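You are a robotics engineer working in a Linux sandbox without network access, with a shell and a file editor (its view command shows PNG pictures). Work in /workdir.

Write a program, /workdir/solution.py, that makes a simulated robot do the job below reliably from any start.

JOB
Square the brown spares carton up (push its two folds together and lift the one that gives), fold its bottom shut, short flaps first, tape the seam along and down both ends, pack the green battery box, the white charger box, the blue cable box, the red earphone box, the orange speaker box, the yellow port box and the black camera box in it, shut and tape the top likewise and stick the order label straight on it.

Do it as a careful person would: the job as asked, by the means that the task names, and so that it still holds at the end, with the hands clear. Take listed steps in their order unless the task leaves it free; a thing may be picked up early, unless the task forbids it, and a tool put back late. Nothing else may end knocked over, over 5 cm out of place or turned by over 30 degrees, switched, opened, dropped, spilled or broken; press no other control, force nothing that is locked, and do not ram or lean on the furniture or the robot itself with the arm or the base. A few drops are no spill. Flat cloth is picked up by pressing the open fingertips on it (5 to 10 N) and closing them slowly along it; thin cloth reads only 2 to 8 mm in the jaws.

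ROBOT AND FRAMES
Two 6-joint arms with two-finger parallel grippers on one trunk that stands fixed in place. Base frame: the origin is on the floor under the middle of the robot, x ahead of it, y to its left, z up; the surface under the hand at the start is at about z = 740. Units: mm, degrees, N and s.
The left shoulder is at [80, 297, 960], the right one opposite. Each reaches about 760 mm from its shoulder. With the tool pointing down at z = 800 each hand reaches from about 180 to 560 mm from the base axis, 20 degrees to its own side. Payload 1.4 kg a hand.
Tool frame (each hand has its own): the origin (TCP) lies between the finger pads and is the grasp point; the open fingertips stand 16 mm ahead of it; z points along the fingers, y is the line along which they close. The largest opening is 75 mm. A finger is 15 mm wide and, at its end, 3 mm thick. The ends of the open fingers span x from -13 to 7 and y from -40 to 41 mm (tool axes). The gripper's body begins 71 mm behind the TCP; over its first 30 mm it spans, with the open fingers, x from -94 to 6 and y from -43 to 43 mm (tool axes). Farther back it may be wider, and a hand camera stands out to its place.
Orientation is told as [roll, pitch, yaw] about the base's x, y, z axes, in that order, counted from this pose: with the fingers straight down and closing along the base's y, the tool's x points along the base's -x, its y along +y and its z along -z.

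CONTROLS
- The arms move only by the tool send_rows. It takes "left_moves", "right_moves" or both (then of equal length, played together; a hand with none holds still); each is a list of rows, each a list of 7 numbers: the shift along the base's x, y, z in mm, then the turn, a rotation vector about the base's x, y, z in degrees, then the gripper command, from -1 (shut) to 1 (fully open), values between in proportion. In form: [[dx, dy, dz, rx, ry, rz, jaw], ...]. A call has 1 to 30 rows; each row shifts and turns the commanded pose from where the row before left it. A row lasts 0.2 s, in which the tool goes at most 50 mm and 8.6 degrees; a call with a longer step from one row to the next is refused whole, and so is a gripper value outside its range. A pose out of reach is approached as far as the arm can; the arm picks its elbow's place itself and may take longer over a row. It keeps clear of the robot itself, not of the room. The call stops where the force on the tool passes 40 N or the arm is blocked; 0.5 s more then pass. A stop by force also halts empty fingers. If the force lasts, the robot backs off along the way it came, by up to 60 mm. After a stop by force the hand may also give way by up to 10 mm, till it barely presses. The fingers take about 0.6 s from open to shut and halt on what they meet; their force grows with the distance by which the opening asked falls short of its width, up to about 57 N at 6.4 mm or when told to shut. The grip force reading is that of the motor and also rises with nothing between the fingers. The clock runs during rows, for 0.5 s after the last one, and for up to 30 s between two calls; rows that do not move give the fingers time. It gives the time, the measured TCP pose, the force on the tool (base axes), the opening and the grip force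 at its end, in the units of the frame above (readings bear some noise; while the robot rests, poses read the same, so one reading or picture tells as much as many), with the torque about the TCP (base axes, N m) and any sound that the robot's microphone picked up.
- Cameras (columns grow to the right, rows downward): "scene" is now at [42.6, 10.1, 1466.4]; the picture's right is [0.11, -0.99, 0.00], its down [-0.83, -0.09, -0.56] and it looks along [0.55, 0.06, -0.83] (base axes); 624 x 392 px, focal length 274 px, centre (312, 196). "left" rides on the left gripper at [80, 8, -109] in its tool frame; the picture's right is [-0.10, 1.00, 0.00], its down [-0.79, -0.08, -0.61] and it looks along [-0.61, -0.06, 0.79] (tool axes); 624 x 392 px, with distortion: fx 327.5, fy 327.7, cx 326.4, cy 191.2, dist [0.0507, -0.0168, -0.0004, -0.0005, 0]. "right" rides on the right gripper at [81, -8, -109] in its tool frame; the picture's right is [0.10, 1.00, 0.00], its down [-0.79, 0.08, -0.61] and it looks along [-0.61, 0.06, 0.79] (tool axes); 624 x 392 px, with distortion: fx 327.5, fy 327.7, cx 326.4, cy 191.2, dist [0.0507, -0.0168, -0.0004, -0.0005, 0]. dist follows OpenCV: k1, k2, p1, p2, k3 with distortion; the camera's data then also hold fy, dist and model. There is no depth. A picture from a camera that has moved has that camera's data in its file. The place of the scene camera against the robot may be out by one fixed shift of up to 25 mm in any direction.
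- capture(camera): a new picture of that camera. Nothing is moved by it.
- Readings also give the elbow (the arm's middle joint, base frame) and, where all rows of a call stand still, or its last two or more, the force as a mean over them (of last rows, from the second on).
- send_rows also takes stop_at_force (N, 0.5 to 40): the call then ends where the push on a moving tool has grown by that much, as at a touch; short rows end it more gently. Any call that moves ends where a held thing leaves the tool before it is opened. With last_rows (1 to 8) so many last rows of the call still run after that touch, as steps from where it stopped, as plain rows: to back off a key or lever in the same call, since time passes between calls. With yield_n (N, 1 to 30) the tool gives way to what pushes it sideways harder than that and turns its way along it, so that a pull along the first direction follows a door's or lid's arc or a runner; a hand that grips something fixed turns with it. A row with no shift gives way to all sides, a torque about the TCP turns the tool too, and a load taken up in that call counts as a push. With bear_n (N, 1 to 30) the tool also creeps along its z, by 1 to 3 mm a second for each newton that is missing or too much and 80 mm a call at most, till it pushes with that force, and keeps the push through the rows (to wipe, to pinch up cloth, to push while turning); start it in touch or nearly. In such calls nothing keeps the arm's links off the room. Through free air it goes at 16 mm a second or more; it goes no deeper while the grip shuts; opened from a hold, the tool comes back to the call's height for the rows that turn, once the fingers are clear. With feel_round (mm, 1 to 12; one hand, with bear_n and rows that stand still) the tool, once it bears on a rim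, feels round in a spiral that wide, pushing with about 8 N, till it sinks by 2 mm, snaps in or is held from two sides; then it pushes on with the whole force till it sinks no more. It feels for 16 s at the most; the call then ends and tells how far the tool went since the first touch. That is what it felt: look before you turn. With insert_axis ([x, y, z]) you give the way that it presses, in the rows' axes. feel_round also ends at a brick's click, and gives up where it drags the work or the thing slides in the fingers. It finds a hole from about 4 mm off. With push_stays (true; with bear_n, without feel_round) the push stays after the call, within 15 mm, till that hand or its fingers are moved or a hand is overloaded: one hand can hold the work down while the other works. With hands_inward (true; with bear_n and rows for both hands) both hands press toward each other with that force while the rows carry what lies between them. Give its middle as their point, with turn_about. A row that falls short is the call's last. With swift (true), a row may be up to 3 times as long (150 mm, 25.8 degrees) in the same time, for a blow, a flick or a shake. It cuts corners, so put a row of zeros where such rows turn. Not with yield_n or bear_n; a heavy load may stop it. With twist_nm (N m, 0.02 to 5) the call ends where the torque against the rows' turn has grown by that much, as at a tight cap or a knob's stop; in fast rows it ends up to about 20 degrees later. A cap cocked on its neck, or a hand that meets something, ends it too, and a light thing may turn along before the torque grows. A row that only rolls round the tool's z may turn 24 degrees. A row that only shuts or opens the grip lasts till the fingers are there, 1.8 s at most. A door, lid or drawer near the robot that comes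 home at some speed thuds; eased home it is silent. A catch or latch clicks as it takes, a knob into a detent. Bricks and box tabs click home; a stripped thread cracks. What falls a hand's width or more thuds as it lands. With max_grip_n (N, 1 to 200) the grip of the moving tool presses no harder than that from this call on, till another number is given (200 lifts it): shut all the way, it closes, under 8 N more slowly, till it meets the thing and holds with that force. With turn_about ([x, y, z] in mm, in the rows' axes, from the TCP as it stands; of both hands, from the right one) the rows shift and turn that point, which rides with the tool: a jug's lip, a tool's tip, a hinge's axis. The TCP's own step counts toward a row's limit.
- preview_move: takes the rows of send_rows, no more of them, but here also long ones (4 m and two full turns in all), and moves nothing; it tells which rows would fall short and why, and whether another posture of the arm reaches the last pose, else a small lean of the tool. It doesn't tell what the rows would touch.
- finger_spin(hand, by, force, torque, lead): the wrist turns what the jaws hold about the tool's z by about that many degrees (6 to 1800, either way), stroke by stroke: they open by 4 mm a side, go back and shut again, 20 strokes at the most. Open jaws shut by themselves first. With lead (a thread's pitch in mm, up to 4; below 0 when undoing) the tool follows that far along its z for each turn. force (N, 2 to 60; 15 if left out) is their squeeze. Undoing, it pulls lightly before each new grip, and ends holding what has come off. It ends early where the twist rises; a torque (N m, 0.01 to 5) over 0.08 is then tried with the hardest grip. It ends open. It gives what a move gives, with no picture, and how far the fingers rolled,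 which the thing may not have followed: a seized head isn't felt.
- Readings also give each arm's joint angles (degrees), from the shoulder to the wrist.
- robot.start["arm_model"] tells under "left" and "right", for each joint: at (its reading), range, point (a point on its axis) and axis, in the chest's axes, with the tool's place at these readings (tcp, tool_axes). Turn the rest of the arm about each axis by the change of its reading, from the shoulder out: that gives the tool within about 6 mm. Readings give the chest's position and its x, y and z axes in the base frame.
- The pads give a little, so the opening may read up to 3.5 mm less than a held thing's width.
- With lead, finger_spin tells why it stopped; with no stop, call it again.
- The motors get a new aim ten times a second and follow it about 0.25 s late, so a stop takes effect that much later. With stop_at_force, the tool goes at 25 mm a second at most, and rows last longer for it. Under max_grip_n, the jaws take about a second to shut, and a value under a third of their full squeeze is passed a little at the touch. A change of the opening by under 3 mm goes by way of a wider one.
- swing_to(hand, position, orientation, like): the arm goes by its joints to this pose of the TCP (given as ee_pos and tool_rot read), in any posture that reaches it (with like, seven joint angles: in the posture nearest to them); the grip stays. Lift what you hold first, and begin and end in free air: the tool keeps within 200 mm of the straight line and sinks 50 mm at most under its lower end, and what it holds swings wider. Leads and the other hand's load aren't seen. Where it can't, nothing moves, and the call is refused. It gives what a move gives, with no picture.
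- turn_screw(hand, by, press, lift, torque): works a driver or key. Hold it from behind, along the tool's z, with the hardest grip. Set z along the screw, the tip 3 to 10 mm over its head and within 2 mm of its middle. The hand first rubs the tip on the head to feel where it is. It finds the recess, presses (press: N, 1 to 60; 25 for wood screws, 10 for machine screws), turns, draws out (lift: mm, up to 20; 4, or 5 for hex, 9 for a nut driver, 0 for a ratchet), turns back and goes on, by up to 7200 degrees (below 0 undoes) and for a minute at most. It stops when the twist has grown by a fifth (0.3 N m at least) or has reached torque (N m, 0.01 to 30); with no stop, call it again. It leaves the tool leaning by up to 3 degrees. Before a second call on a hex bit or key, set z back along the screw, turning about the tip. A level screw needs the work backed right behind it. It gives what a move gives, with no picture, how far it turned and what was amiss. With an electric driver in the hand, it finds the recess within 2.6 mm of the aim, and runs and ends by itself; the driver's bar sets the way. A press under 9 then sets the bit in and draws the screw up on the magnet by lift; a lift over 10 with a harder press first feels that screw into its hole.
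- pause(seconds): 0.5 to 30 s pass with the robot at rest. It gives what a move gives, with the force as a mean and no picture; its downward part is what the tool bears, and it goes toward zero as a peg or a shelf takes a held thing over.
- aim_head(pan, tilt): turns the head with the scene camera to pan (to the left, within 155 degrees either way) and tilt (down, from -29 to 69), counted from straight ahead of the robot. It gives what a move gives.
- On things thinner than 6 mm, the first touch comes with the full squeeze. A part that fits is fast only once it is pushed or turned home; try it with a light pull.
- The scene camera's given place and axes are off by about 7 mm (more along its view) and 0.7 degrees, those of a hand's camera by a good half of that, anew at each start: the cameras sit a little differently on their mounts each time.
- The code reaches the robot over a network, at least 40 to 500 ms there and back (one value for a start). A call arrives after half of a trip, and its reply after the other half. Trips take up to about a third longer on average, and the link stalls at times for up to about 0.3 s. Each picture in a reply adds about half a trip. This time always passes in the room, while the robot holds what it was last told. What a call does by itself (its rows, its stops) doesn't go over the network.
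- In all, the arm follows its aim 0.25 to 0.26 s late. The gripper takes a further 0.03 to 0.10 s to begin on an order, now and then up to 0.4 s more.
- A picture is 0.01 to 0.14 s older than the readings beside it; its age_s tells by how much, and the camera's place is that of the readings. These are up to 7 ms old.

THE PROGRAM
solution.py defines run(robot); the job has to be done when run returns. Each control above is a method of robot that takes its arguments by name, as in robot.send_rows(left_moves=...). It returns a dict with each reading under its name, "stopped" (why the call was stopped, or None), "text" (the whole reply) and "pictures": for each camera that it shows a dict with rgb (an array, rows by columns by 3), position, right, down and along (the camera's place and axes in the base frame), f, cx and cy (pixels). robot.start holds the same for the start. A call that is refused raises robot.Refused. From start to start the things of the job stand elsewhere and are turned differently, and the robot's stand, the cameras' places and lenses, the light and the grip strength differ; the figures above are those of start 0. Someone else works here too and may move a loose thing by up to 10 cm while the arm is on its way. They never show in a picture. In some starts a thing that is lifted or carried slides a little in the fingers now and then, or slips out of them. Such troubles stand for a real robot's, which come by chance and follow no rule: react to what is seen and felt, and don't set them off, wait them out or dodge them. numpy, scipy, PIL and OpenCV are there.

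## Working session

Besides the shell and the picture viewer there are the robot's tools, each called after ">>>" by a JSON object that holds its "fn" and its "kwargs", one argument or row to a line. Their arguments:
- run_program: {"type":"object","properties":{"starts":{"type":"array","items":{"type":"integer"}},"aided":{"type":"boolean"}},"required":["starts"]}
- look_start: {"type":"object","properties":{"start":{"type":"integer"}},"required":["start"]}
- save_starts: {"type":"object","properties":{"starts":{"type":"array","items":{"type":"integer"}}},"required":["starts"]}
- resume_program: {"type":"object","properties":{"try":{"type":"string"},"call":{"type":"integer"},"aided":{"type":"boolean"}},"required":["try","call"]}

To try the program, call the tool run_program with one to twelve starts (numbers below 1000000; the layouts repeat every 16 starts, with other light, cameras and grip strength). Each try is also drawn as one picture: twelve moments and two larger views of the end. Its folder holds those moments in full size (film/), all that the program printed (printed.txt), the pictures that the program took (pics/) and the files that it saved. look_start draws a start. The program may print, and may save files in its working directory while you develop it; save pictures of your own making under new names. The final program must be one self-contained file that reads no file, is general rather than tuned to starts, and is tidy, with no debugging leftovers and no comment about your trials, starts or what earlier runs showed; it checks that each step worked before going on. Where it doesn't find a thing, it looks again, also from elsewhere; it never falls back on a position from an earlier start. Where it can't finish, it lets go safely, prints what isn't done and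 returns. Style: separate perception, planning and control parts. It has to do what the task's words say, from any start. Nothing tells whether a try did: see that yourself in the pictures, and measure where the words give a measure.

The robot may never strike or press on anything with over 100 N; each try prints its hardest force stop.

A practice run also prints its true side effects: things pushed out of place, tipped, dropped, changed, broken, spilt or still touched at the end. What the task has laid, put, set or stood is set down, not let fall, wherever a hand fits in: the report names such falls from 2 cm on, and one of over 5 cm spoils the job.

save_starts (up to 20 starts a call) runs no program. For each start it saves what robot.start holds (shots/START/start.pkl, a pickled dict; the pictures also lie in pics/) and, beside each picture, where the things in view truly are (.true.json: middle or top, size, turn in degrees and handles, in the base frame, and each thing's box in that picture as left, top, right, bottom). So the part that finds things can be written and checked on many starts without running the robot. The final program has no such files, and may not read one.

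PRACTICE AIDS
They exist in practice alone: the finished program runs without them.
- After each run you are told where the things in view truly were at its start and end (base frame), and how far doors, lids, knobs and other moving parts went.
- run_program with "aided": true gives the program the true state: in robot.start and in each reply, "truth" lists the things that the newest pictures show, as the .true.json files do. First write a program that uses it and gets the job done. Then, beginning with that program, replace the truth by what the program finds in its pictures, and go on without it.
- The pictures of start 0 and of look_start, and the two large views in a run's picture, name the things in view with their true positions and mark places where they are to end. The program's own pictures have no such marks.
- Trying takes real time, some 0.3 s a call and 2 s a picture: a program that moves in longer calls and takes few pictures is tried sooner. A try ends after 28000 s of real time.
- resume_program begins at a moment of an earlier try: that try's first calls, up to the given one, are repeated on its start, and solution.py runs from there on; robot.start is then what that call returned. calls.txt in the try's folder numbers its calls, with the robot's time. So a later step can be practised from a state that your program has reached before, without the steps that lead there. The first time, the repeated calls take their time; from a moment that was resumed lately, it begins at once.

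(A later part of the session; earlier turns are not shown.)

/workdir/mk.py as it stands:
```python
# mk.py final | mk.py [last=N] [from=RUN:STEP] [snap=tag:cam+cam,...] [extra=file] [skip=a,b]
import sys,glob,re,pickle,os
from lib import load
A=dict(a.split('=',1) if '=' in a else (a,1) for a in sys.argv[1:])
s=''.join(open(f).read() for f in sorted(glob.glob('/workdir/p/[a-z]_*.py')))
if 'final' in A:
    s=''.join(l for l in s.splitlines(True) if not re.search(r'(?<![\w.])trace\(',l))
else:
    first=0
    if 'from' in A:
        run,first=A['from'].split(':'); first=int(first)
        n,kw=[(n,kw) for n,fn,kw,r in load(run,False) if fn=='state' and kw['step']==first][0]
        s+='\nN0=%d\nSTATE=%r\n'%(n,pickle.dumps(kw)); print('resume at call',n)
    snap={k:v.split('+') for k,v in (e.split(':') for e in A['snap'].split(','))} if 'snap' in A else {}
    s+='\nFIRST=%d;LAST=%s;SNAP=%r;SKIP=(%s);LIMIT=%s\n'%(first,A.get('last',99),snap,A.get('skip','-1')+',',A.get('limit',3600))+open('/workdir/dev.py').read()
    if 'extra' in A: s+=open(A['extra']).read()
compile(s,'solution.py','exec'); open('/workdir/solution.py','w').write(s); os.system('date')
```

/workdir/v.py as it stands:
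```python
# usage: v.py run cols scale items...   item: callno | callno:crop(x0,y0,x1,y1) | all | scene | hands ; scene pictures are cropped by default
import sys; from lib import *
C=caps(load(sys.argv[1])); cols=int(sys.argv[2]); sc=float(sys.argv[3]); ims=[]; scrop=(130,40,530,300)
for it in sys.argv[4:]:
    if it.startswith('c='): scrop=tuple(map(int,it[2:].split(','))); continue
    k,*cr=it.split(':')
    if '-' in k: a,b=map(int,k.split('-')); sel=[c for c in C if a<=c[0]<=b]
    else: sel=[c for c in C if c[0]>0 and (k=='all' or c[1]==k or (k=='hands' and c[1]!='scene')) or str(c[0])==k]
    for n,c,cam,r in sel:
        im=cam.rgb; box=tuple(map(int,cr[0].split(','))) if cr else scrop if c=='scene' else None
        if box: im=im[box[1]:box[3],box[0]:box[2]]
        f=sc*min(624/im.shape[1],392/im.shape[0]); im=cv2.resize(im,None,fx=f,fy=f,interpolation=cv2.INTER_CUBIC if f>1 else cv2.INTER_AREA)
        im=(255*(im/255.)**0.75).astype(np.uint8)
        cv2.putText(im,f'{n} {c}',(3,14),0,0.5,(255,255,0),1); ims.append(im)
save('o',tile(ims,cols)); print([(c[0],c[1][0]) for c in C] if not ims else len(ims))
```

```bash
cd /workdir && cat p/b_robot.py; cat dev.py; cat t.sh; cat xs.py
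```

```text
# ======================================================================================================
# Models of the robot
# ======================================================================================================

TIP = vec(-3, 0, 16)
EYE = vec(80, 0, -109)
FINGER_BALLS = 56
OPEN = 75.0
LASH = vec(0.14, 0.02, 0.02, 0.05, 0.2, 0.1)


def finger_corners(jaw, side):
    inner = side * jaw / 2
    outer, root = inner + side * 3, inner + side * 25
    return np.array([(5, inner, 16), (5, outer, 16), (-11, inner, 16), (-11, outer, 16), (7, root, -50),
                     (-30, root, -50), (7, root, -70), (-50, root, -70), (-90, inner, -70), (7, inner, -70)], float)


@lru_cache(maxsize=None)
def hand_balls(jaw):
    """Balls that outline a hand with its camera, in its tool frame.  The first FINGER_BALLS outline the fingers."""
    fingers = []
    body = [((-44, 0, -110, 29), (-44, 0, -166, 31), 3), ((20, 0, -95, 8), (80, 0, -118, 20), 4),
            ((-84, -18, -100, 13), (-84, 18, -100, 13), 3)]
    for side in (-1, 1):
        c = np.c_[finger_corners(jaw, side), np.zeros(10)]
        fingers += [(c[1], c[4], 8), (c[3], c[5], 8), (c[2], c[8], 12)]
        body += [((-91, side * 34, -80, 10), (1, side * 34, -80, 10), 7), (c[6], c[7], 5)]
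    return np.vstack([np.linspace(*row) for row in fingers + body])


def slack(q, lead):
    """How far the links lag behind their motors, by play and by weight; lead tells which way each joint last moved."""
    pitch = q[1] + q[2] + q[3] - 180
    return LASH * lead + vec(0, 0, 0, 0.5 * sin(pitch), 0.2 * cos(pitch) * sin(q[4] - 90), 0)


class Errors:
    """How an arm and its camera truly lie against what the readings tell.

    The values are the joints' offsets (6), a shift of the whole arm (3) and the camera's slip on its mount (6).
    """

    SPREAD = vec(0.7, 0.4, 0.4, 2.5, 2.5, 2.5, 6, 6, 1, 4, 4, 5, 0.3, 0.3, 0.3)

    def __init__(self, values=np.zeros(15)):
        self.offset, self.shift = values[:6], values[6:9]
        self.slip = Pose(values[9:12], from_rotvec(values[12:]))


class Kinematics:
    """The six joints of one arm, with their angles as the motors count them."""

    LOW = vec(-148, -88, 2, -88, 2, -118)
    HIGH = vec(173, 118, 175, 88, 178, 118)
    UPPER, FORE, FORE_BEND, WRIST = 264.0, math.hypot(245, 60), atan2(60, 245), 74.0
    TCP = vec(44.0, 0.0, 166.3)
    ALONG_LINKS = np.vstack([np.linspace((1, 0, 0, 0), (0, 1, 0, 0), 7), np.linspace((0, 0, 1, 0), (0, 0, 0, 1), 3)])

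    def __init__(self, hand, errors=Errors()):
        self.side, self.offset = SIDE[hand], errors.offset
        self.base = vec(60.0, 300.0 * self.side, 960.0) + errors.shift

    def chain(self, q):
        """A point on each joint's axis, these axes, and the tool pose."""
        q = q + self.offset
        turn = rot_z(-self.side * q[0])
        shoulder = self.base + turn[:, 0] * 20
        elbow = shoulder + turn @ rot_y(q[1])[:, 2] * self.UPPER
        wrist = elbow + turn @ rot_y(q[1] + q[2] - self.FORE_BEND)[:, 2] * self.FORE
        pitched = turn @ rot_y(q[1] + q[2] + q[3] - 180)
        knuckle = wrist - pitched[:, 2] * self.WRIST
        R = pitched @ rot_x(self.side * (q[4] - 90)) @ rot_z(self.side * q[5]) @ TOOL_DOWN
        points = [self.base, shoulder, elbow, wrist, knuckle, knuckle]
        axes = [-self.side * UP, *[turn[:, 1]] * 3, self.side * pitched[:, 0], -self.side * R[:, 2]]
        return np.array(points), np.array(axes), Pose(knuckle + R @ self.TCP, R)

    def forward(self, q):
        return self.chain(q)[2]

    def inverse(self, pose):
        """The joint angles for a tool pose.  For one that is a little too far, the arm is stretched; beyond that, None."""
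        knuckle = pose.p - pose.R @ self.TCP - self.base
        heading = atan2(knuckle[1], knuckle[0])
        M = rot_z(-heading) @ pose.R @ TOOL_DOWN
        pitch = atan2(M[0, 2], M[2, 2])
        swing = atan2(-M[1, 2], math.hypot(M[0, 2], M[2, 2]))
        out = math.hypot(knuckle[0], knuckle[1]) - 20 + self.WRIST * sin(pitch)
        up = knuckle[2] + self.WRIST * cos(pitch)
        bend = (out ** 2 + up ** 2 - self.UPPER ** 2 - self.FORE ** 2) / (2 * self.UPPER * self.FORE)
        if not -1 < bend < 1.09:
            return None
        bend = math.degrees(math.acos(min(bend, cos(6))))
        shoulder = atan2(out, up) - atan2(self.FORE * sin(bend), self.UPPER + self.FORE * cos(bend))
        elbow = bend + self.FORE_BEND
        return vec(-self.side * heading, shoulder, elbow, wrap(pitch + 180 - shoulder - elbow),
                   90 + self.side * swing, self.side * atan2(M[1, 0], M[1, 1])) - self.offset

    def margin(self, q):
        """How many degrees the joints have left, or how many mm the arm's reach."""
        if q is None:
            return -90.0
        return min((q - self.LOW).min(), (self.HIGH - q).min(), (self.UPPER + self.FORE) * (1 - cos((q[2] - self.FORE_BEND) / 2)) - 1)

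    def balls(self, q, jaw):
        """Balls that outline the hand, the forearm and the wrist."""
        points, axes, tool = self.chain(q)
        elbow, wrist, knuckle = points[2:5]
        ends = np.array([(*elbow, 40), (*wrist, 40), (*wrist, 30), (*(knuckle + 60 * self.side * axes[4]), 30)])
        return np.vstack([carried(tool, hand_balls(round(jaw))), self.ALONG_LINKS @ ends])

    def parts(self, q, jaw):
        """Convex bodies that take in all of the arm that may hide something from a camera."""
        points, axes, tool = self.chain(q)
        shoulder, elbow, wrist, knuckle = points[1:5]
        links = ((shoulder, elbow, 45), (elbow, wrist, 45), (wrist, knuckle + 60 * self.side * axes[4], 32))
        hand = (((-100, 12), (-46, 46), (-112, -70)), ((-76, -12), (-32, 32), (-198, -90)), ((0, 98), (-24, 24), (-135, -90)))
        return ([tool(finger_corners(jaw + 4, side) * (1.1, 1, 1) - (0, 2 * side, 0)) for side in (-1, 1)]
                + [span(tool, *ranges).corners for ranges in hand] + [np.vstack([a + CUBE * r, b + CUBE * r]) for a, b, r in links])


class Load:
    """What a hand holds, in its tool frame."""

    def __init__(self, weight=0.0, centre=TIP, blocks=()):
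        self.weight, self.centre, self.blocks = weight, centre, blocks
        self.balls = np.vstack([np.zeros((0, 4))] + [block.balls for block in blocks])


class Aim:
    """Where a hand is to be, how far open, and with what force it is to push at which point of its tool frame."""

    def __init__(self, pose, jaw=0.0, push=(0, 0, 0), at=TIP):
        self.pose, self.jaw, self.push, self.at = pose, jaw, np.array(push, float), at

    def toward(self, other, share):
        blend = [a + share * (b - a) for a, b in ((self.jaw, other.jaw), (self.push, other.push), (self.at, other.at))]
        return Aim(self.pose.toward(other.pose, share), *blend)

    def shifted(self, by):
        return Aim(self.pose.shifted(by), self.jaw, at=self.at)

    def opened(self, jaw):
        return Aim(self.pose, jaw, self.push, self.at)

    def pushing(self, push):
        return Aim(self.pose, self.jaw, push, self.at)


def touch(point, R, push=(0, 0, 0), jaw=0.0, finger=0):
    """The aim with axes R that has the middle between the fingertips, or one of them (-1 or 1), at a point."""
    at = TIP + (0, finger * jaw / 2, 0)
    return Aim(Pose(point - R @ at, R), jaw, push, at)


class ArmModel:
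    """An arm as it truly is, with its soft joints and what it holds."""

    STIFFNESS = vec(80, 80, 80, 10, 10, 10)
    FLEX = vec(0, 0, 0, 1, 1, 1)

    def __init__(self, hand):
        self.hand, self.errors, self.kin, self.load = hand, Errors(), Kinematics(hand), Load()

    def levers(self, q, at):
        """The torque (N m) on each joint for a newton along each axis at a point of the tool."""
        points, axes, tool = self.kin.chain(q)
        return np.cross(axes, tool(at) - points) / 1000

    def burden(self, q):
        return self.levers(q, self.load.centre) @ UP * self.load.weight

    def give(self, q, aim):
        """By how many degrees the joints give way to an aim's push and the load."""
        if not self.load.weight and not aim.push.any():
            return np.zeros(6)
        torque = self.levers(q, aim.at) @ aim.push + self.burden(q)
        return np.degrees(torque / self.STIFFNESS) + self.FLEX * torque

    def balls(self, q, jaw):
        return np.vstack([self.kin.balls(q, jaw), carried(self.kin.forward(q), self.load.balls)])



# ---------------------------------------------------------------- dev only
import pickle, traceback, signal, time, os
np.set_printoptions(precision=1,suppress=True,linewidth=200)
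class Watchdog(BaseException): pass
class Enough(BaseException): pass
D={'t0':time.time(),'gauge':np.zeros(3),'T':{},'n':globals().get('N0',0),'job':None,'f':None,'out':None,'time':0}
def _dog():
    def bite(*a): raise Watchdog('cpu')
    try: signal.signal(signal.SIGPROF,bite); signal.setitimer(signal.ITIMER_PROF,90,5)
    except ValueError: pass
    if time.time()-D['t0']>LIMIT: raise Watchdog('real time')
def freeze(o):
    if isinstance(o,dict): return {k:freeze(v) for k,v in o.items() if k not in('robot','planner')}
    if isinstance(o,(list,tuple)): return type(o)(freeze(v) for v in o)
    if type(o).__name__ in globals() and hasattr(o,'__dict__'): return {'__c':type(o).__name__,'__d':freeze(o.__dict__)}
    return o
def thaw(o):
    if isinstance(o,dict):
        if '__c' in o: x=object.__new__(globals()[o['__c']]); x.__dict__.update(thaw(o['__d'])); return x
        return {k:thaw(v) for k,v in o.items()}
    if isinstance(o,(list,tuple)): return type(o)(thaw(v) for v in o)
    return o
def revive(state,robot):
    job=thaw(state); job.rig.robot=robot; job.arms=job.rig.arms; job.planner=Planner(job.world,job.arms); return job
def _put(name,kw,r):
    if D['f']: pickle.dump((D['n'],name,kw,r),D['f']); D['f'].flush()
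KNOWN=('time_s','left_','right_','chest','head pan','left joints','right joints','stops so far')
class Logged:
    def __init__(s,robot): s._r=robot; s.start=robot.start; s.Refused=robot.Refused; s._log('start',{},robot.start)
    def _log(s,name,kw,r):
        d=dict(r); d['pictures']={c:dict(p,rgb=cv2.imencode('.png',p['rgb'])[1]) for c,p in r.get('pictures',{}).items()}; _put(name,kw,d)
        D['time']=r.get('time_s',D['time'])
        if name not in('capture','start'):
            D['T']={}; extra=[l for l in r['text'].split('\n') if not l.startswith(KNOWN)]
            if extra: say('!!',' | '.join(extra)[:260],loud=any('heard: rip' not in e and 'heard: snap' not in e for e in extra))
        else:
            for t in r.get('truth') or []: D['T'][t['name'].replace('brown spares ','')]=t
    def __getattr__(s,name):
        fn=getattr(s._r,name)
        def call(**kw):
            D['n']+=1; _dog(); r=fn(**kw); s._log(name,kw,r); return r
        return call
def say(*a,loud=False):
    line='#%d %ds '%(D['n'],D['time'])+' '.join(a)
    if D['out']: D['out'].write(line+'\n'); D['out'].flush()
    if loud or not D['out']: print(line)
def true_carton(T):
    P=[];N=[]
    for n,t in T.items():
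        w=n.split()
        if w[0]!='carton' or n in('carton inside','carton leaflet'): continue
        if len(w)==1: N.append(('front',0)); P.append(t['centre'])
        elif w[2]=='wall': N.append((w[1],0)); P.append(t['centre'])
        else: N.append((w[1],(1 if w[2]=='top' else -1)*(50.5 if w[1] in('front','back') else 47))); P.append(t['pivot'])
    if len(P)<3: return None
    a=np.mean([180-T[n]['now'] if 'back' in n else T[n]['now'] for n in ('carton back wall','carton left wall','carton right wall') if n in T] or [90])
    e=vec(-cos(a),sin(a),0); m=vec(sin(a),cos(a),0)
    W={'front':-85*e-[0,1.75,0],'back':85*e+[0,1.75,0],'left':[120,0,0]+1.75*m,'right':[-120,0,0]-1.75*m}
    M=np.array([W[w]+[0,0,z] for w,z in N]); P=np.array(P,float)
    R=Rotation.align_vectors(P-P.mean(0),M-M.mean(0))[0].as_matrix()
    c=Carton(Pose(P.mean(0)-R@M.mean(0),R),a)
    c.named=' '.join(''.join(w[0] for w in n.split()[1:3])+'%.0f'%t['now'] for n,t in sorted(T.items(),key=lambda e:e[0].split()[::-1]) if n.endswith('flap') and abs(t['now'])>2.5)
    return c
def _err(P,name,per,dy):
    t=[t for n,t in D['T'].items() if n.startswith(name[0]) and n.endswith(name[1])]
    return '(e%d,%d,%d/%d)'%(*np.round(P.p-D['gauge']-t[0]['centre']),round(wrap(P.yaw-t[0]['yaw']-dy,per)))+('TILT%d'%t[0]['tilt'] if t[0].get('tilt',0)>4 else '') if t else '(?)'
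def fmt(o,tag=''):
    if isinstance(o,str):
        if o in HANDS and tag not in('choose','route','slide') and D['job']: a=D['job'].arms[o]; return '%s(miss%s F%s w%.1f)'%(o[0].upper(),fmt(a.miss),a.push(),a.width)
        return o
    if isinstance(o,Box): return o.name[:3]+'%d,%d'%tuple(o.pose.p[:2])+_err(o.pose,(o.name,' box'),180,90)
    if isinstance(o,Carton):
        t=true_carton(D['T']); s='%s h%d Z%s a%d f%s'%(fmt(o.pose.p),o.lid.yaw,fmt(o.pose.R[:,2]),o.corner,fmt(o.flaps[o.upper]))
        return s+(' TRUE e%s r%s a%d %s'%(fmt(o.pose.p-D['gauge']-t.pose.p),fmt(to_rotvec(o.pose.R@t.pose.R.T)),t.corner,t.named) if t else '')
    if isinstance(o,Pose): return '%s/%d'%(fmt(o.p),o.yaw)+(_err(o,('red','gun'),360,0) if tag=='gun' else _err(o,('order','label'),180,90) if tag=='label' else '')
    if isinstance(o,Calibration):
        g,tb,_,E=o.unpack(o.x); t=true_carton(D['T'])
        if t: D['gauge']=(Carton.lying(g,2.2).pose.p-t.pose.p)*[1,1,0]
        return 'gauge%s table%s '%(fmt(D['gauge']),fmt(tb.p))+' '.join('%s%s'%(E[h].offset,fmt(E[h].shift)) for h in HANDS)
    if isinstance(o,np.ndarray): return '['+','.join('%d'%round(v) for v in o.ravel())+']'
    if isinstance(o,(list,tuple)): return '('+' '.join(fmt(v,tag) for v in o)+')'
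    if isinstance(o,(float,np.floating)): return '%.2f'%o if abs(o)<2 else '%.0f'%o
    return str(o)
def trace(tag,*a):
    if tag=='step':
        job,i,name=a; D['job']=job
        if i<FIRST or i in SKIP: return True
        _put('state',{'step':i,'job':freeze(job),'gauge':D['gauge']},{})
        if i>LAST: raise Enough()
        say('== %d'%i,name,'(real %d cpu %d)'%(time.time()-D['t0'],time.process_time())); return False
    if tag=='stroke':
        lid=a[0]; A=D['job'].arms
        say(tag,a[1],*['%s%s F%s'%(h[0],fmt(lid.inv()(A[h].pose(A[h].aim.at))),lid.R.T@A[h].push()) for h in HANDS[::-1]]); tag=a[1]
    else: say(tag,*[fmt(o,tag) for o in a],loud=tag in('failed',))
    if tag in SNAP and D['job']:
        for c in SNAP[tag]: D['job'].look(c)
        t=true_carton(D['T'])
        if t: say('   snap %s h%d Z%s a%d %s'%(fmt(t.pose.p+D['gauge']),t.lid.yaw,fmt(t.pose.R[:,2]*57),t.corner,t.named))
_look=Worker.look
def look(self,name):
    c=_look(self,name); _put('camera',{'name':name,'pose':freeze(c.pose),'tint':c.tint,'free':cv2.imencode('.png',np.uint8(c.free))[1]},{}); return c
Worker.look=look
def run(robot):
    D['f']=open('log.pkl','wb'); D['out']=open('trace.txt','w'); D['t0']=time.time(); _dog(); robot=Logged(robot)
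    if 'STATE' in globals(): S=pickle.loads(STATE); job=revive(S['job'],robot); D['gauge']=S['gauge']
    else: job=Job(robot)
    try: job.run()
    except Enough:
        if 'after' in globals(): after(job)
    except BaseException: say(traceback.format_exc()[-900:],loud=True)
    say('end real %d cpu %d'%(time.time()-D['t0'],time.process_time()),loud=True)
#!/bin/bash
# t.sh RUN START FROM TO [exclude regex]
awk -v a=$3 -v b=$4 '{n=substr($1,2)+0; if(n>=a&&n<=b)print}' runs/$(printf %03d $1)_start$2/trace.txt | grep -Ev "choose|${5:-XXX}" | sed -E 's/^(#[0-9]+) [0-9]+s/\1/; s/\(real.*//; s/F\[ */F[/g; s/  +/ /g' | cut -c1-${W:-220}
Rig.ROWS=6
_take=Rig.take
def take(self,reply):
    _take(self,reply); self.robot.capture(camera='scene'); t=true_carton(D['T'])
    if t: say('   snap %s h%d Z%s a%d %s'%(fmt(t.pose.p+D['gauge']),t.lid.yaw,fmt(t.pose.R[:,2]*57),t.corner,t.named),*[fmt(t.pose.inv()(a.pose(TIP)-D['gauge'])) for a in self.arms.values()])
    return reply
Rig.take=take
```

```bash
cd /workdir && for s in 24 25 27 28 29 30 33; do echo "--- $s"; awk '/== 3/{f=1} /== 4/{f=0} f' runs/047_start$s/trace.txt | grep -v choose | sed -E 's/^(#[0-9]+) [0-9]+s/\1/; s/\(real.*//; s/F\[ */F[/g; s/  +/ /g' | cut -c1-170 | head -13; grep calibration runs/047_start$s/trace.txt | cut -c1-200; done
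```

```text
--- 24
#70 == 3 square the carton up 
#70 squaring (-10) (-32 24) [-25,0,0] 13
#72 carton 1 0.89 0.93 [384,10,747] h-88 Z[1,0,0] a2 f[0,0,0,0] TRUE e[0,0,0] r[0,0,0] a2 
#74 down L(miss[-5,1,1] F[0.7 -1.5 -5.7] w0.1) R(miss[-6,-3,-2] F[2.3 1.8 -4. ] w47.5)
#75 squeezed L(miss[-4,-20,4] F[-0.1 -0.7 1.7] w0.1) R(miss[-6,-17,-3] F[6.3 12.4 -13.3] w48.4)
#76 squeezed L(miss[-5,-8,-2] F[-0.3 -20.2 5.7] w0.1) R(miss[0,-15,-4] F[-0.1 26.4 -2. ] w49.9)
#77 squeezed L(miss[-4,-9,2] F[-0.1 -1.8 -0.2] w0.1) R(miss[11,15,16] F[-0.3 3.1 -4.4] w48.0)
#78 squeezed L(miss[-4,1,-5] F[0.1 -5. -0.1] w0.1) R(miss[11,16,18] F[0.5 3.4 -5.3] w48.3)
#79 squeezed L(miss[-4,0,-3] F[-0.3 -1.5 2.2] w0.1) R(miss[0,11,3] F[-0.4 0.6 -1.2] w47.8)
#81 overbent R(miss[-3,5,4] F[0.5 -0.5 -4.9] w47.9)
#87 carton 3 0.81 0.62 [389,23,828] h-84 Z[1,0,0] a93 f[0,0,0,0] TRUE e[-2,-1,0] r[0,0,0] a92 
#29 65s calibration (6 6) 0.93 gauge[-4,-3,0] table[519,-33,740] [-0.3 -0.3  0.7  0.7  0.7  0.5][3,-7,0] [ 0.2 -0.4  0.8 -0.9  1.9 -2.1][-2,5,1]
--- 25
#70 == 3 square the carton up 
#73 slid L(miss[-3,-8,-2] F[-0.2 3.2 -2.8] w0.2)
#78 carton 3 0.90 0.53 [509,-125,747] h-87 Z[1,0,0] a2 f[0,0,0,0] TRUE e[-2,1,0] r[0,0,1] a2 
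#78 squaring (-10) (-32 18) [-25,0,0] 10
#80 carton 1 0.87 0.96 [512,-125,747] h-87 Z[1,0,0] a2 f[0,0,0,0] TRUE e[0,0,0] r[0,0,0] a2 
#82 down L(miss[-2,5,1] F[0.1 -0.7 -1.7] w0.0) R(miss[-1,-1,2] F[0.3 0.3 -0.6] w48.1)
#83 squeezed L(miss[-2,-3,1] F[0.1 -4.8 1.1] w0.0) R(miss[-1,0,1] F[-1. 5.9 1.1] w48.5)
#84 squeezed L(miss[-6,3,-1] F[1. -23. 2.3] w0.0) R(miss[-5,-5,-3] F[-1.6 24.5 0.5] w49.9)
#85 squeezed L(miss[-1,-3,1] F[0.2 -3.4 0.1] w0.0) R(miss[3,1,11] F[1.7 5.4 -6.2] w48.2)
#86 squeezed L(miss[-5,8,-16] F[-0.2 -4.8 2.2] w0.0) R(miss[3,3,11] F[1.5 5. -5.7] w48.2)
#87 squeezed L(miss[-9,-3,-11] F[0.1 -0.4 3.1] w0.0) R(miss[-1,12,6] F[-0.2 0.8 -2.4] w48.3)
#89 overbent R(miss[-3,2,6] F[1.7 0.5 -7.1] w48.0)
#95 carton 3 0.83 0.50 [503,-42,828] h-85 Z[1,0,0] a93 f[0,0,0,0] TRUE e[-3,0,0] r[0,0,0] a93 
#29 69s calibration (6 6) 0.96 gauge[-6,6,0] table[618,-179,740] [-0.3  0.4 -0.3  1.4  1.  -2.2][-3,0,0] [-0.4 -0.3  0.5  0.6 -1.   3.1][2,3,1]
--- 27
#58 == 3 square the carton up 
#61 slid L(miss[-4,-1,-4] F[0.1 2.3 -2.3] w0.0)
#66 carton 3 0.89 0.83 [430,12,747] h-90 Z[1,0,0] a2 f[0,0,0,0] TRUE e[-1,-1,0] r[0,0,1] a2 
#66 squaring (-10) (-42 18) [-25,0,0] 5
#68 carton 1 0.84 0.97 [430,13,747] h-90 Z[1,0,0] a2 f[0,0,0,0] TRUE e[-1,-1,-1] r[0,0,1] a2 
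#70 down L(miss[-4,5,1] F[0.6 -1.6 -4.1] w0.0) R(miss[-4,-2,0] F[3.3 1.2 -4.2] w48.0)
#71 squeezed L(miss[-4,9,0] F[0.7 -8.5 -4.8] w0.0) R(miss[4,10,4] F[-2.1 3.7 3.2] w48.4)
#72 squeezed L(miss[-4,13,-2] F[0.5 -25.9 -1.2] w0.0) R(miss[6,4,5] F[-0.8 23. -1.7] w49.9)
#73 squeezed L(miss[-5,8,0] F[1.2 -6.7 -2.8] w0.0) R(miss[6,15,14] F[-0. 2.6 -3.2] w48.5)
#74 squeezed L(miss[-6,7,-10] F[0.7 -5.9 0.7] w0.0) R(miss[9,17,20] F[2.2 4.1 -6.1] w49.0)
#75 squeezed L(miss[-5,-1,-2] F[0.1 -1.5 1.9] w0.0) R(miss[3,15,9] F[-0.5 0.3 -2. ] w48.2)
#77 overbent R(miss[-8,-10,-5] F[2. 1.4 -5.4] w47.8)
#83 carton 3 0.45 0.07 [352,-160,825] h-124 Z[1,-1,0] a72 f[0,0,0,0] TRUE e[43,36,-120] r[55,24,-69] a82 rb-24
#29 71s calibration (6 6) 0.92 gauge[-12,-3,0] table[513,-37,740] [-0.4  0.1  0.2  2.4  0.6  0.2][-3,-6,0] [-0.6  0.   0.8  3.3  0.2 -3.7][5,4,1]
--- 28
#34 == 3 square the carton up 
#37 slid L(miss[-4,2,-5] F[-0.1 2.2 -1.7] w0.0)
#42 carton 3 0.92 0.70 [411,-64,747] h-86 Z[1,0,0] a2 f[0,0,0,0] TRUE e[-2,1,0] r[0,0,1] a2 
#42 squaring (-10) (-20 18) [0,0,0] 13
#44 carton 1 0.89 0.93 [412,-66,748] h-86 Z[1,0,0] a3 f[0,0,0,0] TRUE e[-1,-1,1] r[0,0,0] a2 
#46 down L(miss[-4,5,0] F[0.2 -1. -2.3] w0.1) R(miss[0,0,2] F[0.3 0.2 -0.8] w48.3)
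#47 squeezed L(miss[-4,5,0] F[0.5 -6.6 -1.1] w0.1) R(miss[-3,5,0] F[-0.5 4.8 1.5] w48.2)
#48 squeezed L(miss[-8,10,-2] F[1.8 -24.7 0.6] w0.1) R(miss[-7,-2,-2] F[-1.3 24. -0.5] w49.9)
#49 squeezed L(miss[-4,4,0] F[0.9 -5.6 -2. ] w0.1) R(miss[-1,8,4] F[0.4 3.8 -4.2] w48.5)
#50 squeezed L(miss[-4,7,-11] F[-0.1 -4.7 2.4] w0.1) R(miss[-2,9,9] F[1.2 4.4 -6.4] w48.5)
#51 squeezed L(miss[-4,1,-5] F[-0. -1.4 2.7] w0.1) R(miss[-3,10,4] F[0.7 1.6 -3.5] w48.4)
#53 overbent R(miss[-1,4,3] F[0.8 0. -6.3] w47.9)
#59 carton 3 0.88 0.75 [404,-26,828] h-86 Z[1,0,0] a92 f[0,0,0,0] TRUE e[-3,-2,0] r[0,0,0] a92 
#29 64s calibration (6 6) 0.93 gauge[-1,8,0] table[525,-123,740] [-0.6  0.3  0.1  3.   1.3 -6.2][7,-3,0] [-0.2 -0.3  0.5 -2.1 -0.7  1.7][-5,6,2]
--- 29
#78 == 3 square the carton up 
#78 squaring (-10) (-20 18) [0,0,0] 13
#80 carton 1 0.89 0.99 [467,-103,747] h-96 Z[1,0,0] a2 f[0,0,0,0] TRUE e[0,-1,0] r[0,0,0] a2 
#82 down L(miss[-4,2,1] F[0.3 -0.7 -3.3] w0.1) R(miss[0,-8,6] F[4. 1.9 -7.9] w48.1)
#83 squeezed L(miss[-5,3,1] F[-0.3 -6.6 -2.6] w0.1) R(miss[0,3,5] F[3.3 5.9 -4. ] w48.5)
#84 squeezed L(miss[-45,-119,43] F[0.1 -0.1 2.7] w0.1) R(miss[-21,117,35] F[3.2 3.9 -0.9] w47.6)
#84 failed the fingers have slipped off the carton's folds
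#91 carton 3 0.88 0.71 [447,-216,747] h-83 Z[1,0,0] a2 f[0,0,0,0] TRUE e[-2,1,0] r[0,0,0] a2 
#92 gun 1 0.66 0.89 [499,-462,769]/-19(?)
#95 slid L(miss[-1,-4,-1] F[-0.8 2.9 -2.4] w0.1)
#100 carton 3 0.91 0.69 [448,-177,747] h-80 Z[1,0,0] a2 f[0,0,0,0] TRUE e[-2,2,0] r[0,0,1] a2 
#100 squaring (-10) (-20 18) [-25,0,0] 10
#102 carton 1 0.87 0.91 [451,-180,747] h-81 Z[1,0,0] a2 f[0,0,0,0] TRUE e[1,0,0] r[0,0,0] a2 
#29 64s calibration (6 6) 0.94 gauge[-8,4,0] table[616,-130,740] [ 0.   0.1  0.3  3.1  1.9 -1. ][4,-1,1] [-0.4 -0.4  1.   2.3 -1.9  0.3][8,1,1]
--- 30
#98 == 3 square the carton up 
#98 squaring (-10) (-42 18) [-25,0,0] 11
#100 carton 1 0.89 0.93 [384,-59,747] h-88 Z[1,0,0] a2 f[0,0,0,0] TRUE e[0,0,0] r[0,0,0] a2 
#102 down L(miss[-6,2,1] F[0.8 -1.6 -5.4] w0.0) R(miss[-5,0,1] F[4. 1.2 -6. ] w48.4)
#103 !! stopped in row 6 (right hand): the force on the tool passed its limit at 40 N (the readings are from after the stop); the commanded pose is now the measured one
#103 failed stopped in row 6 (right hand): the force on the tool passed its limit at 40 N (the readings are from after the stop); the commanded pose is now the measured o
#112 carton 3 0.92 0.80 [386,-56,747] h-88 Z[1,0,0] a2 f[0,0,0,0] TRUE e[1,3,0] r[0,0,0] a2 
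#113 gun 1 0.85 0.93 [398,-354,769]/5(e1,5,0/1)
#113 squaring (-10) (-42 18) [-25,0,0] 11
#115 carton 1 0.89 0.92 [384,-59,747] h-89 Z[1,0,0] a2 f[0,0,0,0] TRUE e[0,0,0] r[0,0,0] a2 
#117 down L(miss[-4,5,2] F[0.5 -1.9 -4.8] w0.1) R(miss[-4,0,2] F[4. 1.2 -6.1] w47.9)
#118 squeezed L(miss[-2,-8,1] F[-0.4 -2.5 3.4] w0.1) R(miss[-3,-6,2] F[6.7 9. -11.3] w48.2)
#119 squeezed L(miss[-2,-2,-2] F[-0.4 -21.1 5.7] w0.1) R(miss[0,-14,-2] F[0.7 26.5 -2.5] w50.1)
#29 69s calibration (6 6) 0.95 gauge[-2,-1,0] table[525,-85,740] [ 0.1  0.1 -0.3  0.6  0.8  3.2][-1,-2,-1] [-0.4 -0.   0.1 -0.5  0.7  0.2][-2,4,1]
--- 33
#59 == 3 square the carton up 
#62 slid L(miss[-2,1,-4] F[-0.6 2.1 -2.6] w0.0)
#67 carton 3 0.91 0.69 [488,-86,747] h-77 Z[1,0,0] a2 f[0,0,0,0] TRUE e[-2,0,0] r[0,0,0] a2 
#70 slid L(miss[0,-2,-4] F[-0.6 2.3 -2.4] w0.0)
#75 carton 3 0.91 0.70 [485,-73,747] h-78 Z[1,0,0] a2 f[0,0,0,0] TRUE e[-2,0,0] r[0,0,0] a2 
#75 squaring (-10) (-20 18) [0,0,0] 14
#77 carton 1 0.87 1.06 [487,-73,748] h-78 Z[1,0,0] a2 f[0,0,0,0] TRUE e[0,-1,0] r[0,0,-1] a2 
#79 down L(miss[-4,7,1] F[0.7 -1.8 -3.8] w0.0) R(miss[1,-1,3] F[-0.1 0.1 -0.3] w48.0)
#80 squeezed L(miss[-2,3,1] F[1.2 -5.9 -0.3] w0.0) R(miss[0,2,1] F[-1.5 5.3 1.3] w48.3)
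#81 !! stopped in row 11 (right hand): the arm was blocked (hand on something outside); the commanded pose is now the measured one
#81 failed stopped in row 11 (right hand): the arm was blocked (hand on something outside); the commanded pose is now the measured one
#90 carton 3 0.89 0.71 [474,-68,747] h-80 Z[1,0,0] a2 f[0,0,0,0] TRUE e[-2,0,0] r[0,0,0] a2 
#91 gun 1 0.77 0.90 [495,-407,769]/4(e1,6,0/0)
#29 65s calibration (6 6) 0.94 gauge[-5,-5,0] table[621,-141,740] [ 0.3  0.1 -0.7 -2.5  0.6 -0.9][-16,-4,0] [-1.1 -0.1  0.5  3.7  0.9 -1.8][12,6,1]
```

```bash
cd /workdir && cat tr.py | head -20; OMP_NUM_THREADS=1 timeout 100 python3 tr.py 47_29 79,80,91 'box|gun|carton$' | cut -c1-200 | head -40; ./t.sh 47 29 29 78 | cut -c1-160
```

```text
# tr.py RUN calls regex : truth at calls
import sys,re
from lib import *
calls=[int(c) for c in sys.argv[2].split(',')]
for n,fn,kw,r in load(sys.argv[1],False):
    if n in calls and r.get('truth'):
        print(n,kw.get('camera'),' | '.join('%s %s'%(t['name'].replace('brown spares carton','c'),('%.1f'%t['now']) if 'now' in t else '%s y%.0f t%.0f'%(np.round(t['centre']).astype(int),t.get('yaw',0),t.get('tilt',0))) for t in r['truth'] if re.search(sys.argv[3],t['name'])))
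79 None c [485 -22 742] y-97 t0 | green battery box [647 178 749] y-165 t0 | white charger box [456 316 757] y-88 t0 | blue cable box [ 641 -160  752] y147 t0 | red earphone box [543 206 754] y25 t0 |
80 scene c [485 -22 742] y-97 t0 | green battery box [647 178 749] y-165 t0 | white charger box [456 316 757] y-88 t0 | blue cable box [ 641 -160  752] y147 t0 | red earphone box [543 206 754] y25 t0 
91 right c [ 447 -136  742] y-83 t0 | green battery box [647 178 749] y-165 t0 | white charger box [456 316 757] y-88 t0 | blue cable box [ 641 -161  752] y148 t0 | red earphone box [543 206 754] y25 
#29 calibration (6 6) 0.94 gauge[-8,4,0] table[616,-130,740] [ 0. 0.1 0.3 3.1 1.9 -1. ][4,-1,1] [-0.4 -0.4 1. 2.3 -1.9 0.3][8,1,1]
#29 == 1 find the things 
#32 gun 1 0.84 0.94 [494,-400,769]/5(e3,4,0/1)
#33 label 0.79 0.98 [739,-391,815]/-48(e-2,0,0/0)
#34 boxes (0.83 gre637,179(e-1,-3,0/0)) (0.84 whi411,162(e2,0,0/-1)) (0.68 blu630,-156(e-2,-1,0/3)) (0.86 red534,208(e-1,-2,0/0)) (0.61 ora548,315(e0,-3,0/-4)) 
#34 work [431,-20,740] -28 20
#34 parking [440,-385,769] 80 4
#34 == 2 clear the place of work 
#34 shifting yel386,-354(e1,0,0/0)
#36 box (0.91 yel387,-354(e2,0,0/1))
#38 took R(miss[1,-4,0] F[-0.1 0.7 0.3] w41.6) 42
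#42 put R(miss[-2,-6,4] F[0.5 0.8 -1.3] w41.6)
#46 box (0.94 yel333,-539(e4,0,0/1))
#46 shifting whi411,162(e2,0,0/-1)
#48 box (0.86 whi407,164(e-2,1,0/0))
#50 took L(miss[0,2,-1] F[-0.4 0. 1.5] w45.6) 46
#51 !! stopped in row 5 (left hand): the held thing left the tool; the commanded pose is now the measured one
#51 failed stopped in row 5 (left hand): the held thing left the tool; the commanded pose is now the measured one
#58 put L(miss[-7,-2,16] F[1.8 -1.6 -9.3] w0.0)
#64 carton 3 0.92 0.61 [465,-101,747] h-95 Z[1,0,0] a2 f[0,0,0,0] TRUE e[-2,2,0] r[0,0,1] a2 
#65 gun 1 0.84 0.94 [493,-400,769]/5(e2,4,0/1)
#66 boxes (0.84 whi416,164(e1,0,0/1))
#66 shifting whi416,164(e1,0,0/1)
#68 box (0.87 whi412,165(e-3,2,0/0))
#70 took L(miss[0,2,-1] F[-0.2 -0.1 1.1] w45.7) 46
#74 put L(miss[0,5,4] F[0. -0.9 -1.8] w45.2)
#78 box (0.93 whi444,322(e-4,2,0/1))
#78 == 3 square the carton up 
#78 squaring (-10) (-20 18) [0,0,0] 13
```

```bash
cd /workdir && OMP_NUM_THREADS=1 timeout 100 python3 tr.py 47_29 80,91 'yellow|black|gun|orange' | cut -c1-400; ls runs/047_start29/film | head -20; sed -n 80,86p runs/047_start29/calls.txt | cut -c1-200
```

```text
80 scene orange speaker box [556 314 753] y155 t0 | yellow port box [ 338 -543  750] y-97 t0 | black camera box [362 262 751] y-11 t0 | red tape gun [ 499 -408  769] y5 t0
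91 right orange speaker box [556 314 753] y155 t0 | yellow port box [ 338 -543  750] y-97 t0 | black camera box [362 262 751] y-11 t0
00_0s.png
01_20s.png
02_48s.png
03_70s.png
04_83s.png
05_111s.png
06_125s.png
07_152s.png
08_172s.png
09_205s.png
10_233s.png
11_259s.png
80 152.1 s capture
81 153.6 s send_rows
82 154.8 s send_rows
83 156.6 s send_rows
84 159.4 s send_rows
85 161.2 s send_rows
86 162.7 s send_rows
```

```bash
cd /workdir && python3 mk.py from=47_29:3 last=3 snap=down:right+left,squeezed:right+left limit=600
```

```text
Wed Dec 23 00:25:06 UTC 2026
resume at call 78
```

>>> {"fn": "resume_program", "kwargs": {
  "try": "047_start29",
  "call": 78,
  "aided": true
}}

```text
start 29: the program ran to its end; ended at 205 s after 29 calls; force stops 0; side effects: none; picture: runs/048_start29/film.png
truly, at the start (base frame, mm): brown spares carton middle [485.0, -22.0, 742.0], turned -97.0 degrees; green battery box middle [647.0, 178.0, 749.0], turned -165.0 degrees; brown spares carton inside top [441.0, -17.0, 828.0], turned -97.0 degrees; white charger box middle [418.0, 159.0, 757.0], turned -19.0 degrees; blue cable box middle [641.0, -160.0, 752.0], turned 147.0 degrees; red earphone box middle [543.0, 206.0, 754.0], turned 25.0 degrees; orange speaker box middle [556.0, 314.0, 753.0], turned 155.0 degrees; yellow port box middle [393.0, -358.0, 750.0], turned -76.0 degrees; black camera box middle [362.0, 262.0, 751.0], turned -11.0 degrees; order label middle [749.0, -395.0, 815.0], turned -138.0 degrees; brown spares carton back bottom flap middle [372.0, -180.0, 752.0], turned to 0.0 degrees (shut 90.0, open 0.0); brown spares carton back wall middle [465.0, -191.0, 752.0], turned to 178.0 degrees (shut 90.0, open 0.0); brown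 spares carton front bottom flap middle [392.0, -11.0, 742.0], turned to 0.0 degrees (shut 90.0, open 0.0); brown spares carton left bottom flap middle [400.0, 23.0, 749.0], turned to 0.0 degrees (shut 90.0, open 0.0); brown spares carton left wall middle [489.0, 13.0, 749.0], turned to 2.0 degrees (shut 90.0, open 0.0); brown spares carton back top flap middle [558.0, -202.0, 752.0], turned to 0.0 degrees (shut 90.0, open 0.0)
truly, at the end (base frame, mm): brown spares carton middle [478.0, -65.0, 742.0], turned -96.0 degrees; green battery box middle [647.0, 178.0, 749.0], turned -165.0 degrees; white charger box middle [456.0, 316.0, 757.0], turned -88.0 degrees; red earphone box middle [543.0, 206.0, 754.0], turned 25.0 degrees; orange speaker box middle [556.0, 314.0, 753.0], turned 155.0 degrees; yellow port box middle [338.0, -543.0, 750.0], turned -97.0 degrees; black camera box middle [362.0, 262.0, 751.0], turned -11.0 degrees; order label middle [749.0, -395.0, 815.0], turned -138.0 degrees; brown spares carton right bottom flap middle [377.0, -172.0, 828.0], turned to 0.0 degrees (shut 90.0, open 0.0); brown spares carton back bottom flap middle [386.0, -45.0, 915.0], turned to 0.0 degrees (shut 90.0, open 0.0); brown spares carton right wall middle [466.0, -181.0, 829.0], turned to 93.6 degrees (shut 90.0, open 0.0); brown spares carton back wall middle [479.0, -54.0, 915.0], turned to 86.4 degrees (shut 90.0, open 0.0); brown spares carton left bottom flap middle [402.0, 71.0, 828.0], turned to -0.0 degrees (shut 90.0, open 0.0); brown spares carton right top flap middle [555.0, -190.0, 828.0], turned to 0.0 degrees (shut 90.0, open 0.0); brown spares carton left wall middle [491.0, 61.0, 828.0], turned to 93.6 degrees (shut 90.0, open 0.0); brown spares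 carton back top flap middle [573.0, -64.0, 915.0], turned to 0.0 degrees (shut 90.0, open 0.0)
truly, parts that move: brown spares carton back bottom flap turns from 90 (shut) to 0 (open) degrees: 0 at the start, 0 to 0 on the way, 0 at the end; brown spares carton back wall turns from 90 (shut) to 0 (open) degrees: 178 at the start, 45 to 178 on the way, 86.4 at the end; brown spares carton front bottom flap turns from 90 (shut) to 0 (open) degrees: 0 at the start, 0 to 0 on the way, 0 at the end; brown spares carton left bottom flap turns from 90 (shut) to 0 (open) degrees: 0 at the start, 0 to 0 on the way, -0 at the end; brown spares carton left wall turns from 90 (shut) to 0 (open) degrees: 2 at the start, 2 to 135 on the way, 93.6 at the end; brown spares carton back top flap turns from 90 (shut) to 0 (open) degrees: 0 at the start, 0 to 0 on the way, 0 at the end; brown spares carton left top flap turns from 90 (shut) to 0 (open) degrees: 0 at the start, 0 to 0 on the way, 0 at the end; brown spares carton front top flap turns from 90 (shut) to 0 (open) degrees: 0 at the start, 0 to 0 on the way, 0 at the end
#107 204s end real 47 cpu 1
```

```bash
cd /workdir && ./t.sh 48 29 78 110 | cut -c1-170; cat runs/048_start29/calls.txt | sed -n 78,100p | tr '\n' ';'; OMP_NUM_THREADS=1 timeout 100 python3 v.py 48_29 2 1 83 84 86 87 89 90
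```

```text
#78 == 3 square the carton up 
#78 squaring (-10) (-20 18) [0,0,0] 13
#80 carton 1 0.88 0.98 [467,-103,747] h-96 Z[1,0,0] a2 f[0,0,0,0] TRUE e[0,-1,0] r[0,0,0] a2 
#82 down L(miss[-4,1,1] F[0.4 -0.4 -2.5] w0.0) R(miss[0,-8,7] F[4.1 1.9 -8. ] w47.8)
#84 snap [467,-102,747] h-96 Z[57,-7,0] a2 
#85 squeezed L(miss[-4,1,0] F[-0.4 -6.2 -1.8] w0.0) R(miss[-2,1,5] F[3.6 6.2 -4.3] w48.5)
#87 snap [468,-97,747] h-96 Z[57,-7,0] a2 
#88 squeezed L(miss[-4,4,-2] F[-2.6 -23.6 0.9] w0.0) R(miss[-3,-2,4] F[6.1 24.6 -7.5] w49.9)
#90 snap [468,-96,760] h-96 Z[57,-7,0] a10 
#91 squeezed L(miss[-3,1,0] F[-0.3 -4.6 -1.2] w0.0) R(miss[9,-8,14] F[4.6 8.2 -11.1] w48.4)
#93 snap [472,-59,816] h-96 Z[57,-7,0] a58 
#94 squeezed L(miss[-2,13,-13] F[-0.7 -6.5 0.2] w0.0) R(miss[9,-7,15] F[4.6 8. -10.9] w48.4)
#96 snap [472,-59,818] h-96 Z[57,-6,0] a59 
#97 squeezed L(miss[0,1,-1] F[-0.2 -2.7 0.9] w0.0) R(miss[7,7,19] F[3.7 4.6 -9.5] w48.0)
#99 snap [479,-9,840] h-97 Z[57,-7,0] a99 
#101 overbent R(miss[0,3,14] F[3.2 2.1 -11.3] w47.7)
#107 carton 3 0.82 0.64 [469,-56,828] h-96 Z[1,0,0] a93 f[0,0,0,0] TRUE e[-2,0,0] r[0,0,0] a93 
#107 end real 47 cpu 1
78 147.7 s capture;79 152.0 s send_rows;80 152.1 s capture;81 153.6 s send_rows;82 154.8 s send_rows;83 154.8 s capture;84 155.0 s capture;85 156.8 s send_rows;86 156.9 s capture;87 157.0 s capture;88 159.8 s send_rows;89 159.9 s capture;90 160.0 s capture;91 164.1 s send_rows;92 164.1 s capture;93 164.2 s capture;94 165.5 s send_rows;95 165.6 s capture;96 165.7 s capture;97 168.5 s send_rows;98 168.6 s capture;99 168.7 s capture;100 171.3 s send_rows;6
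```

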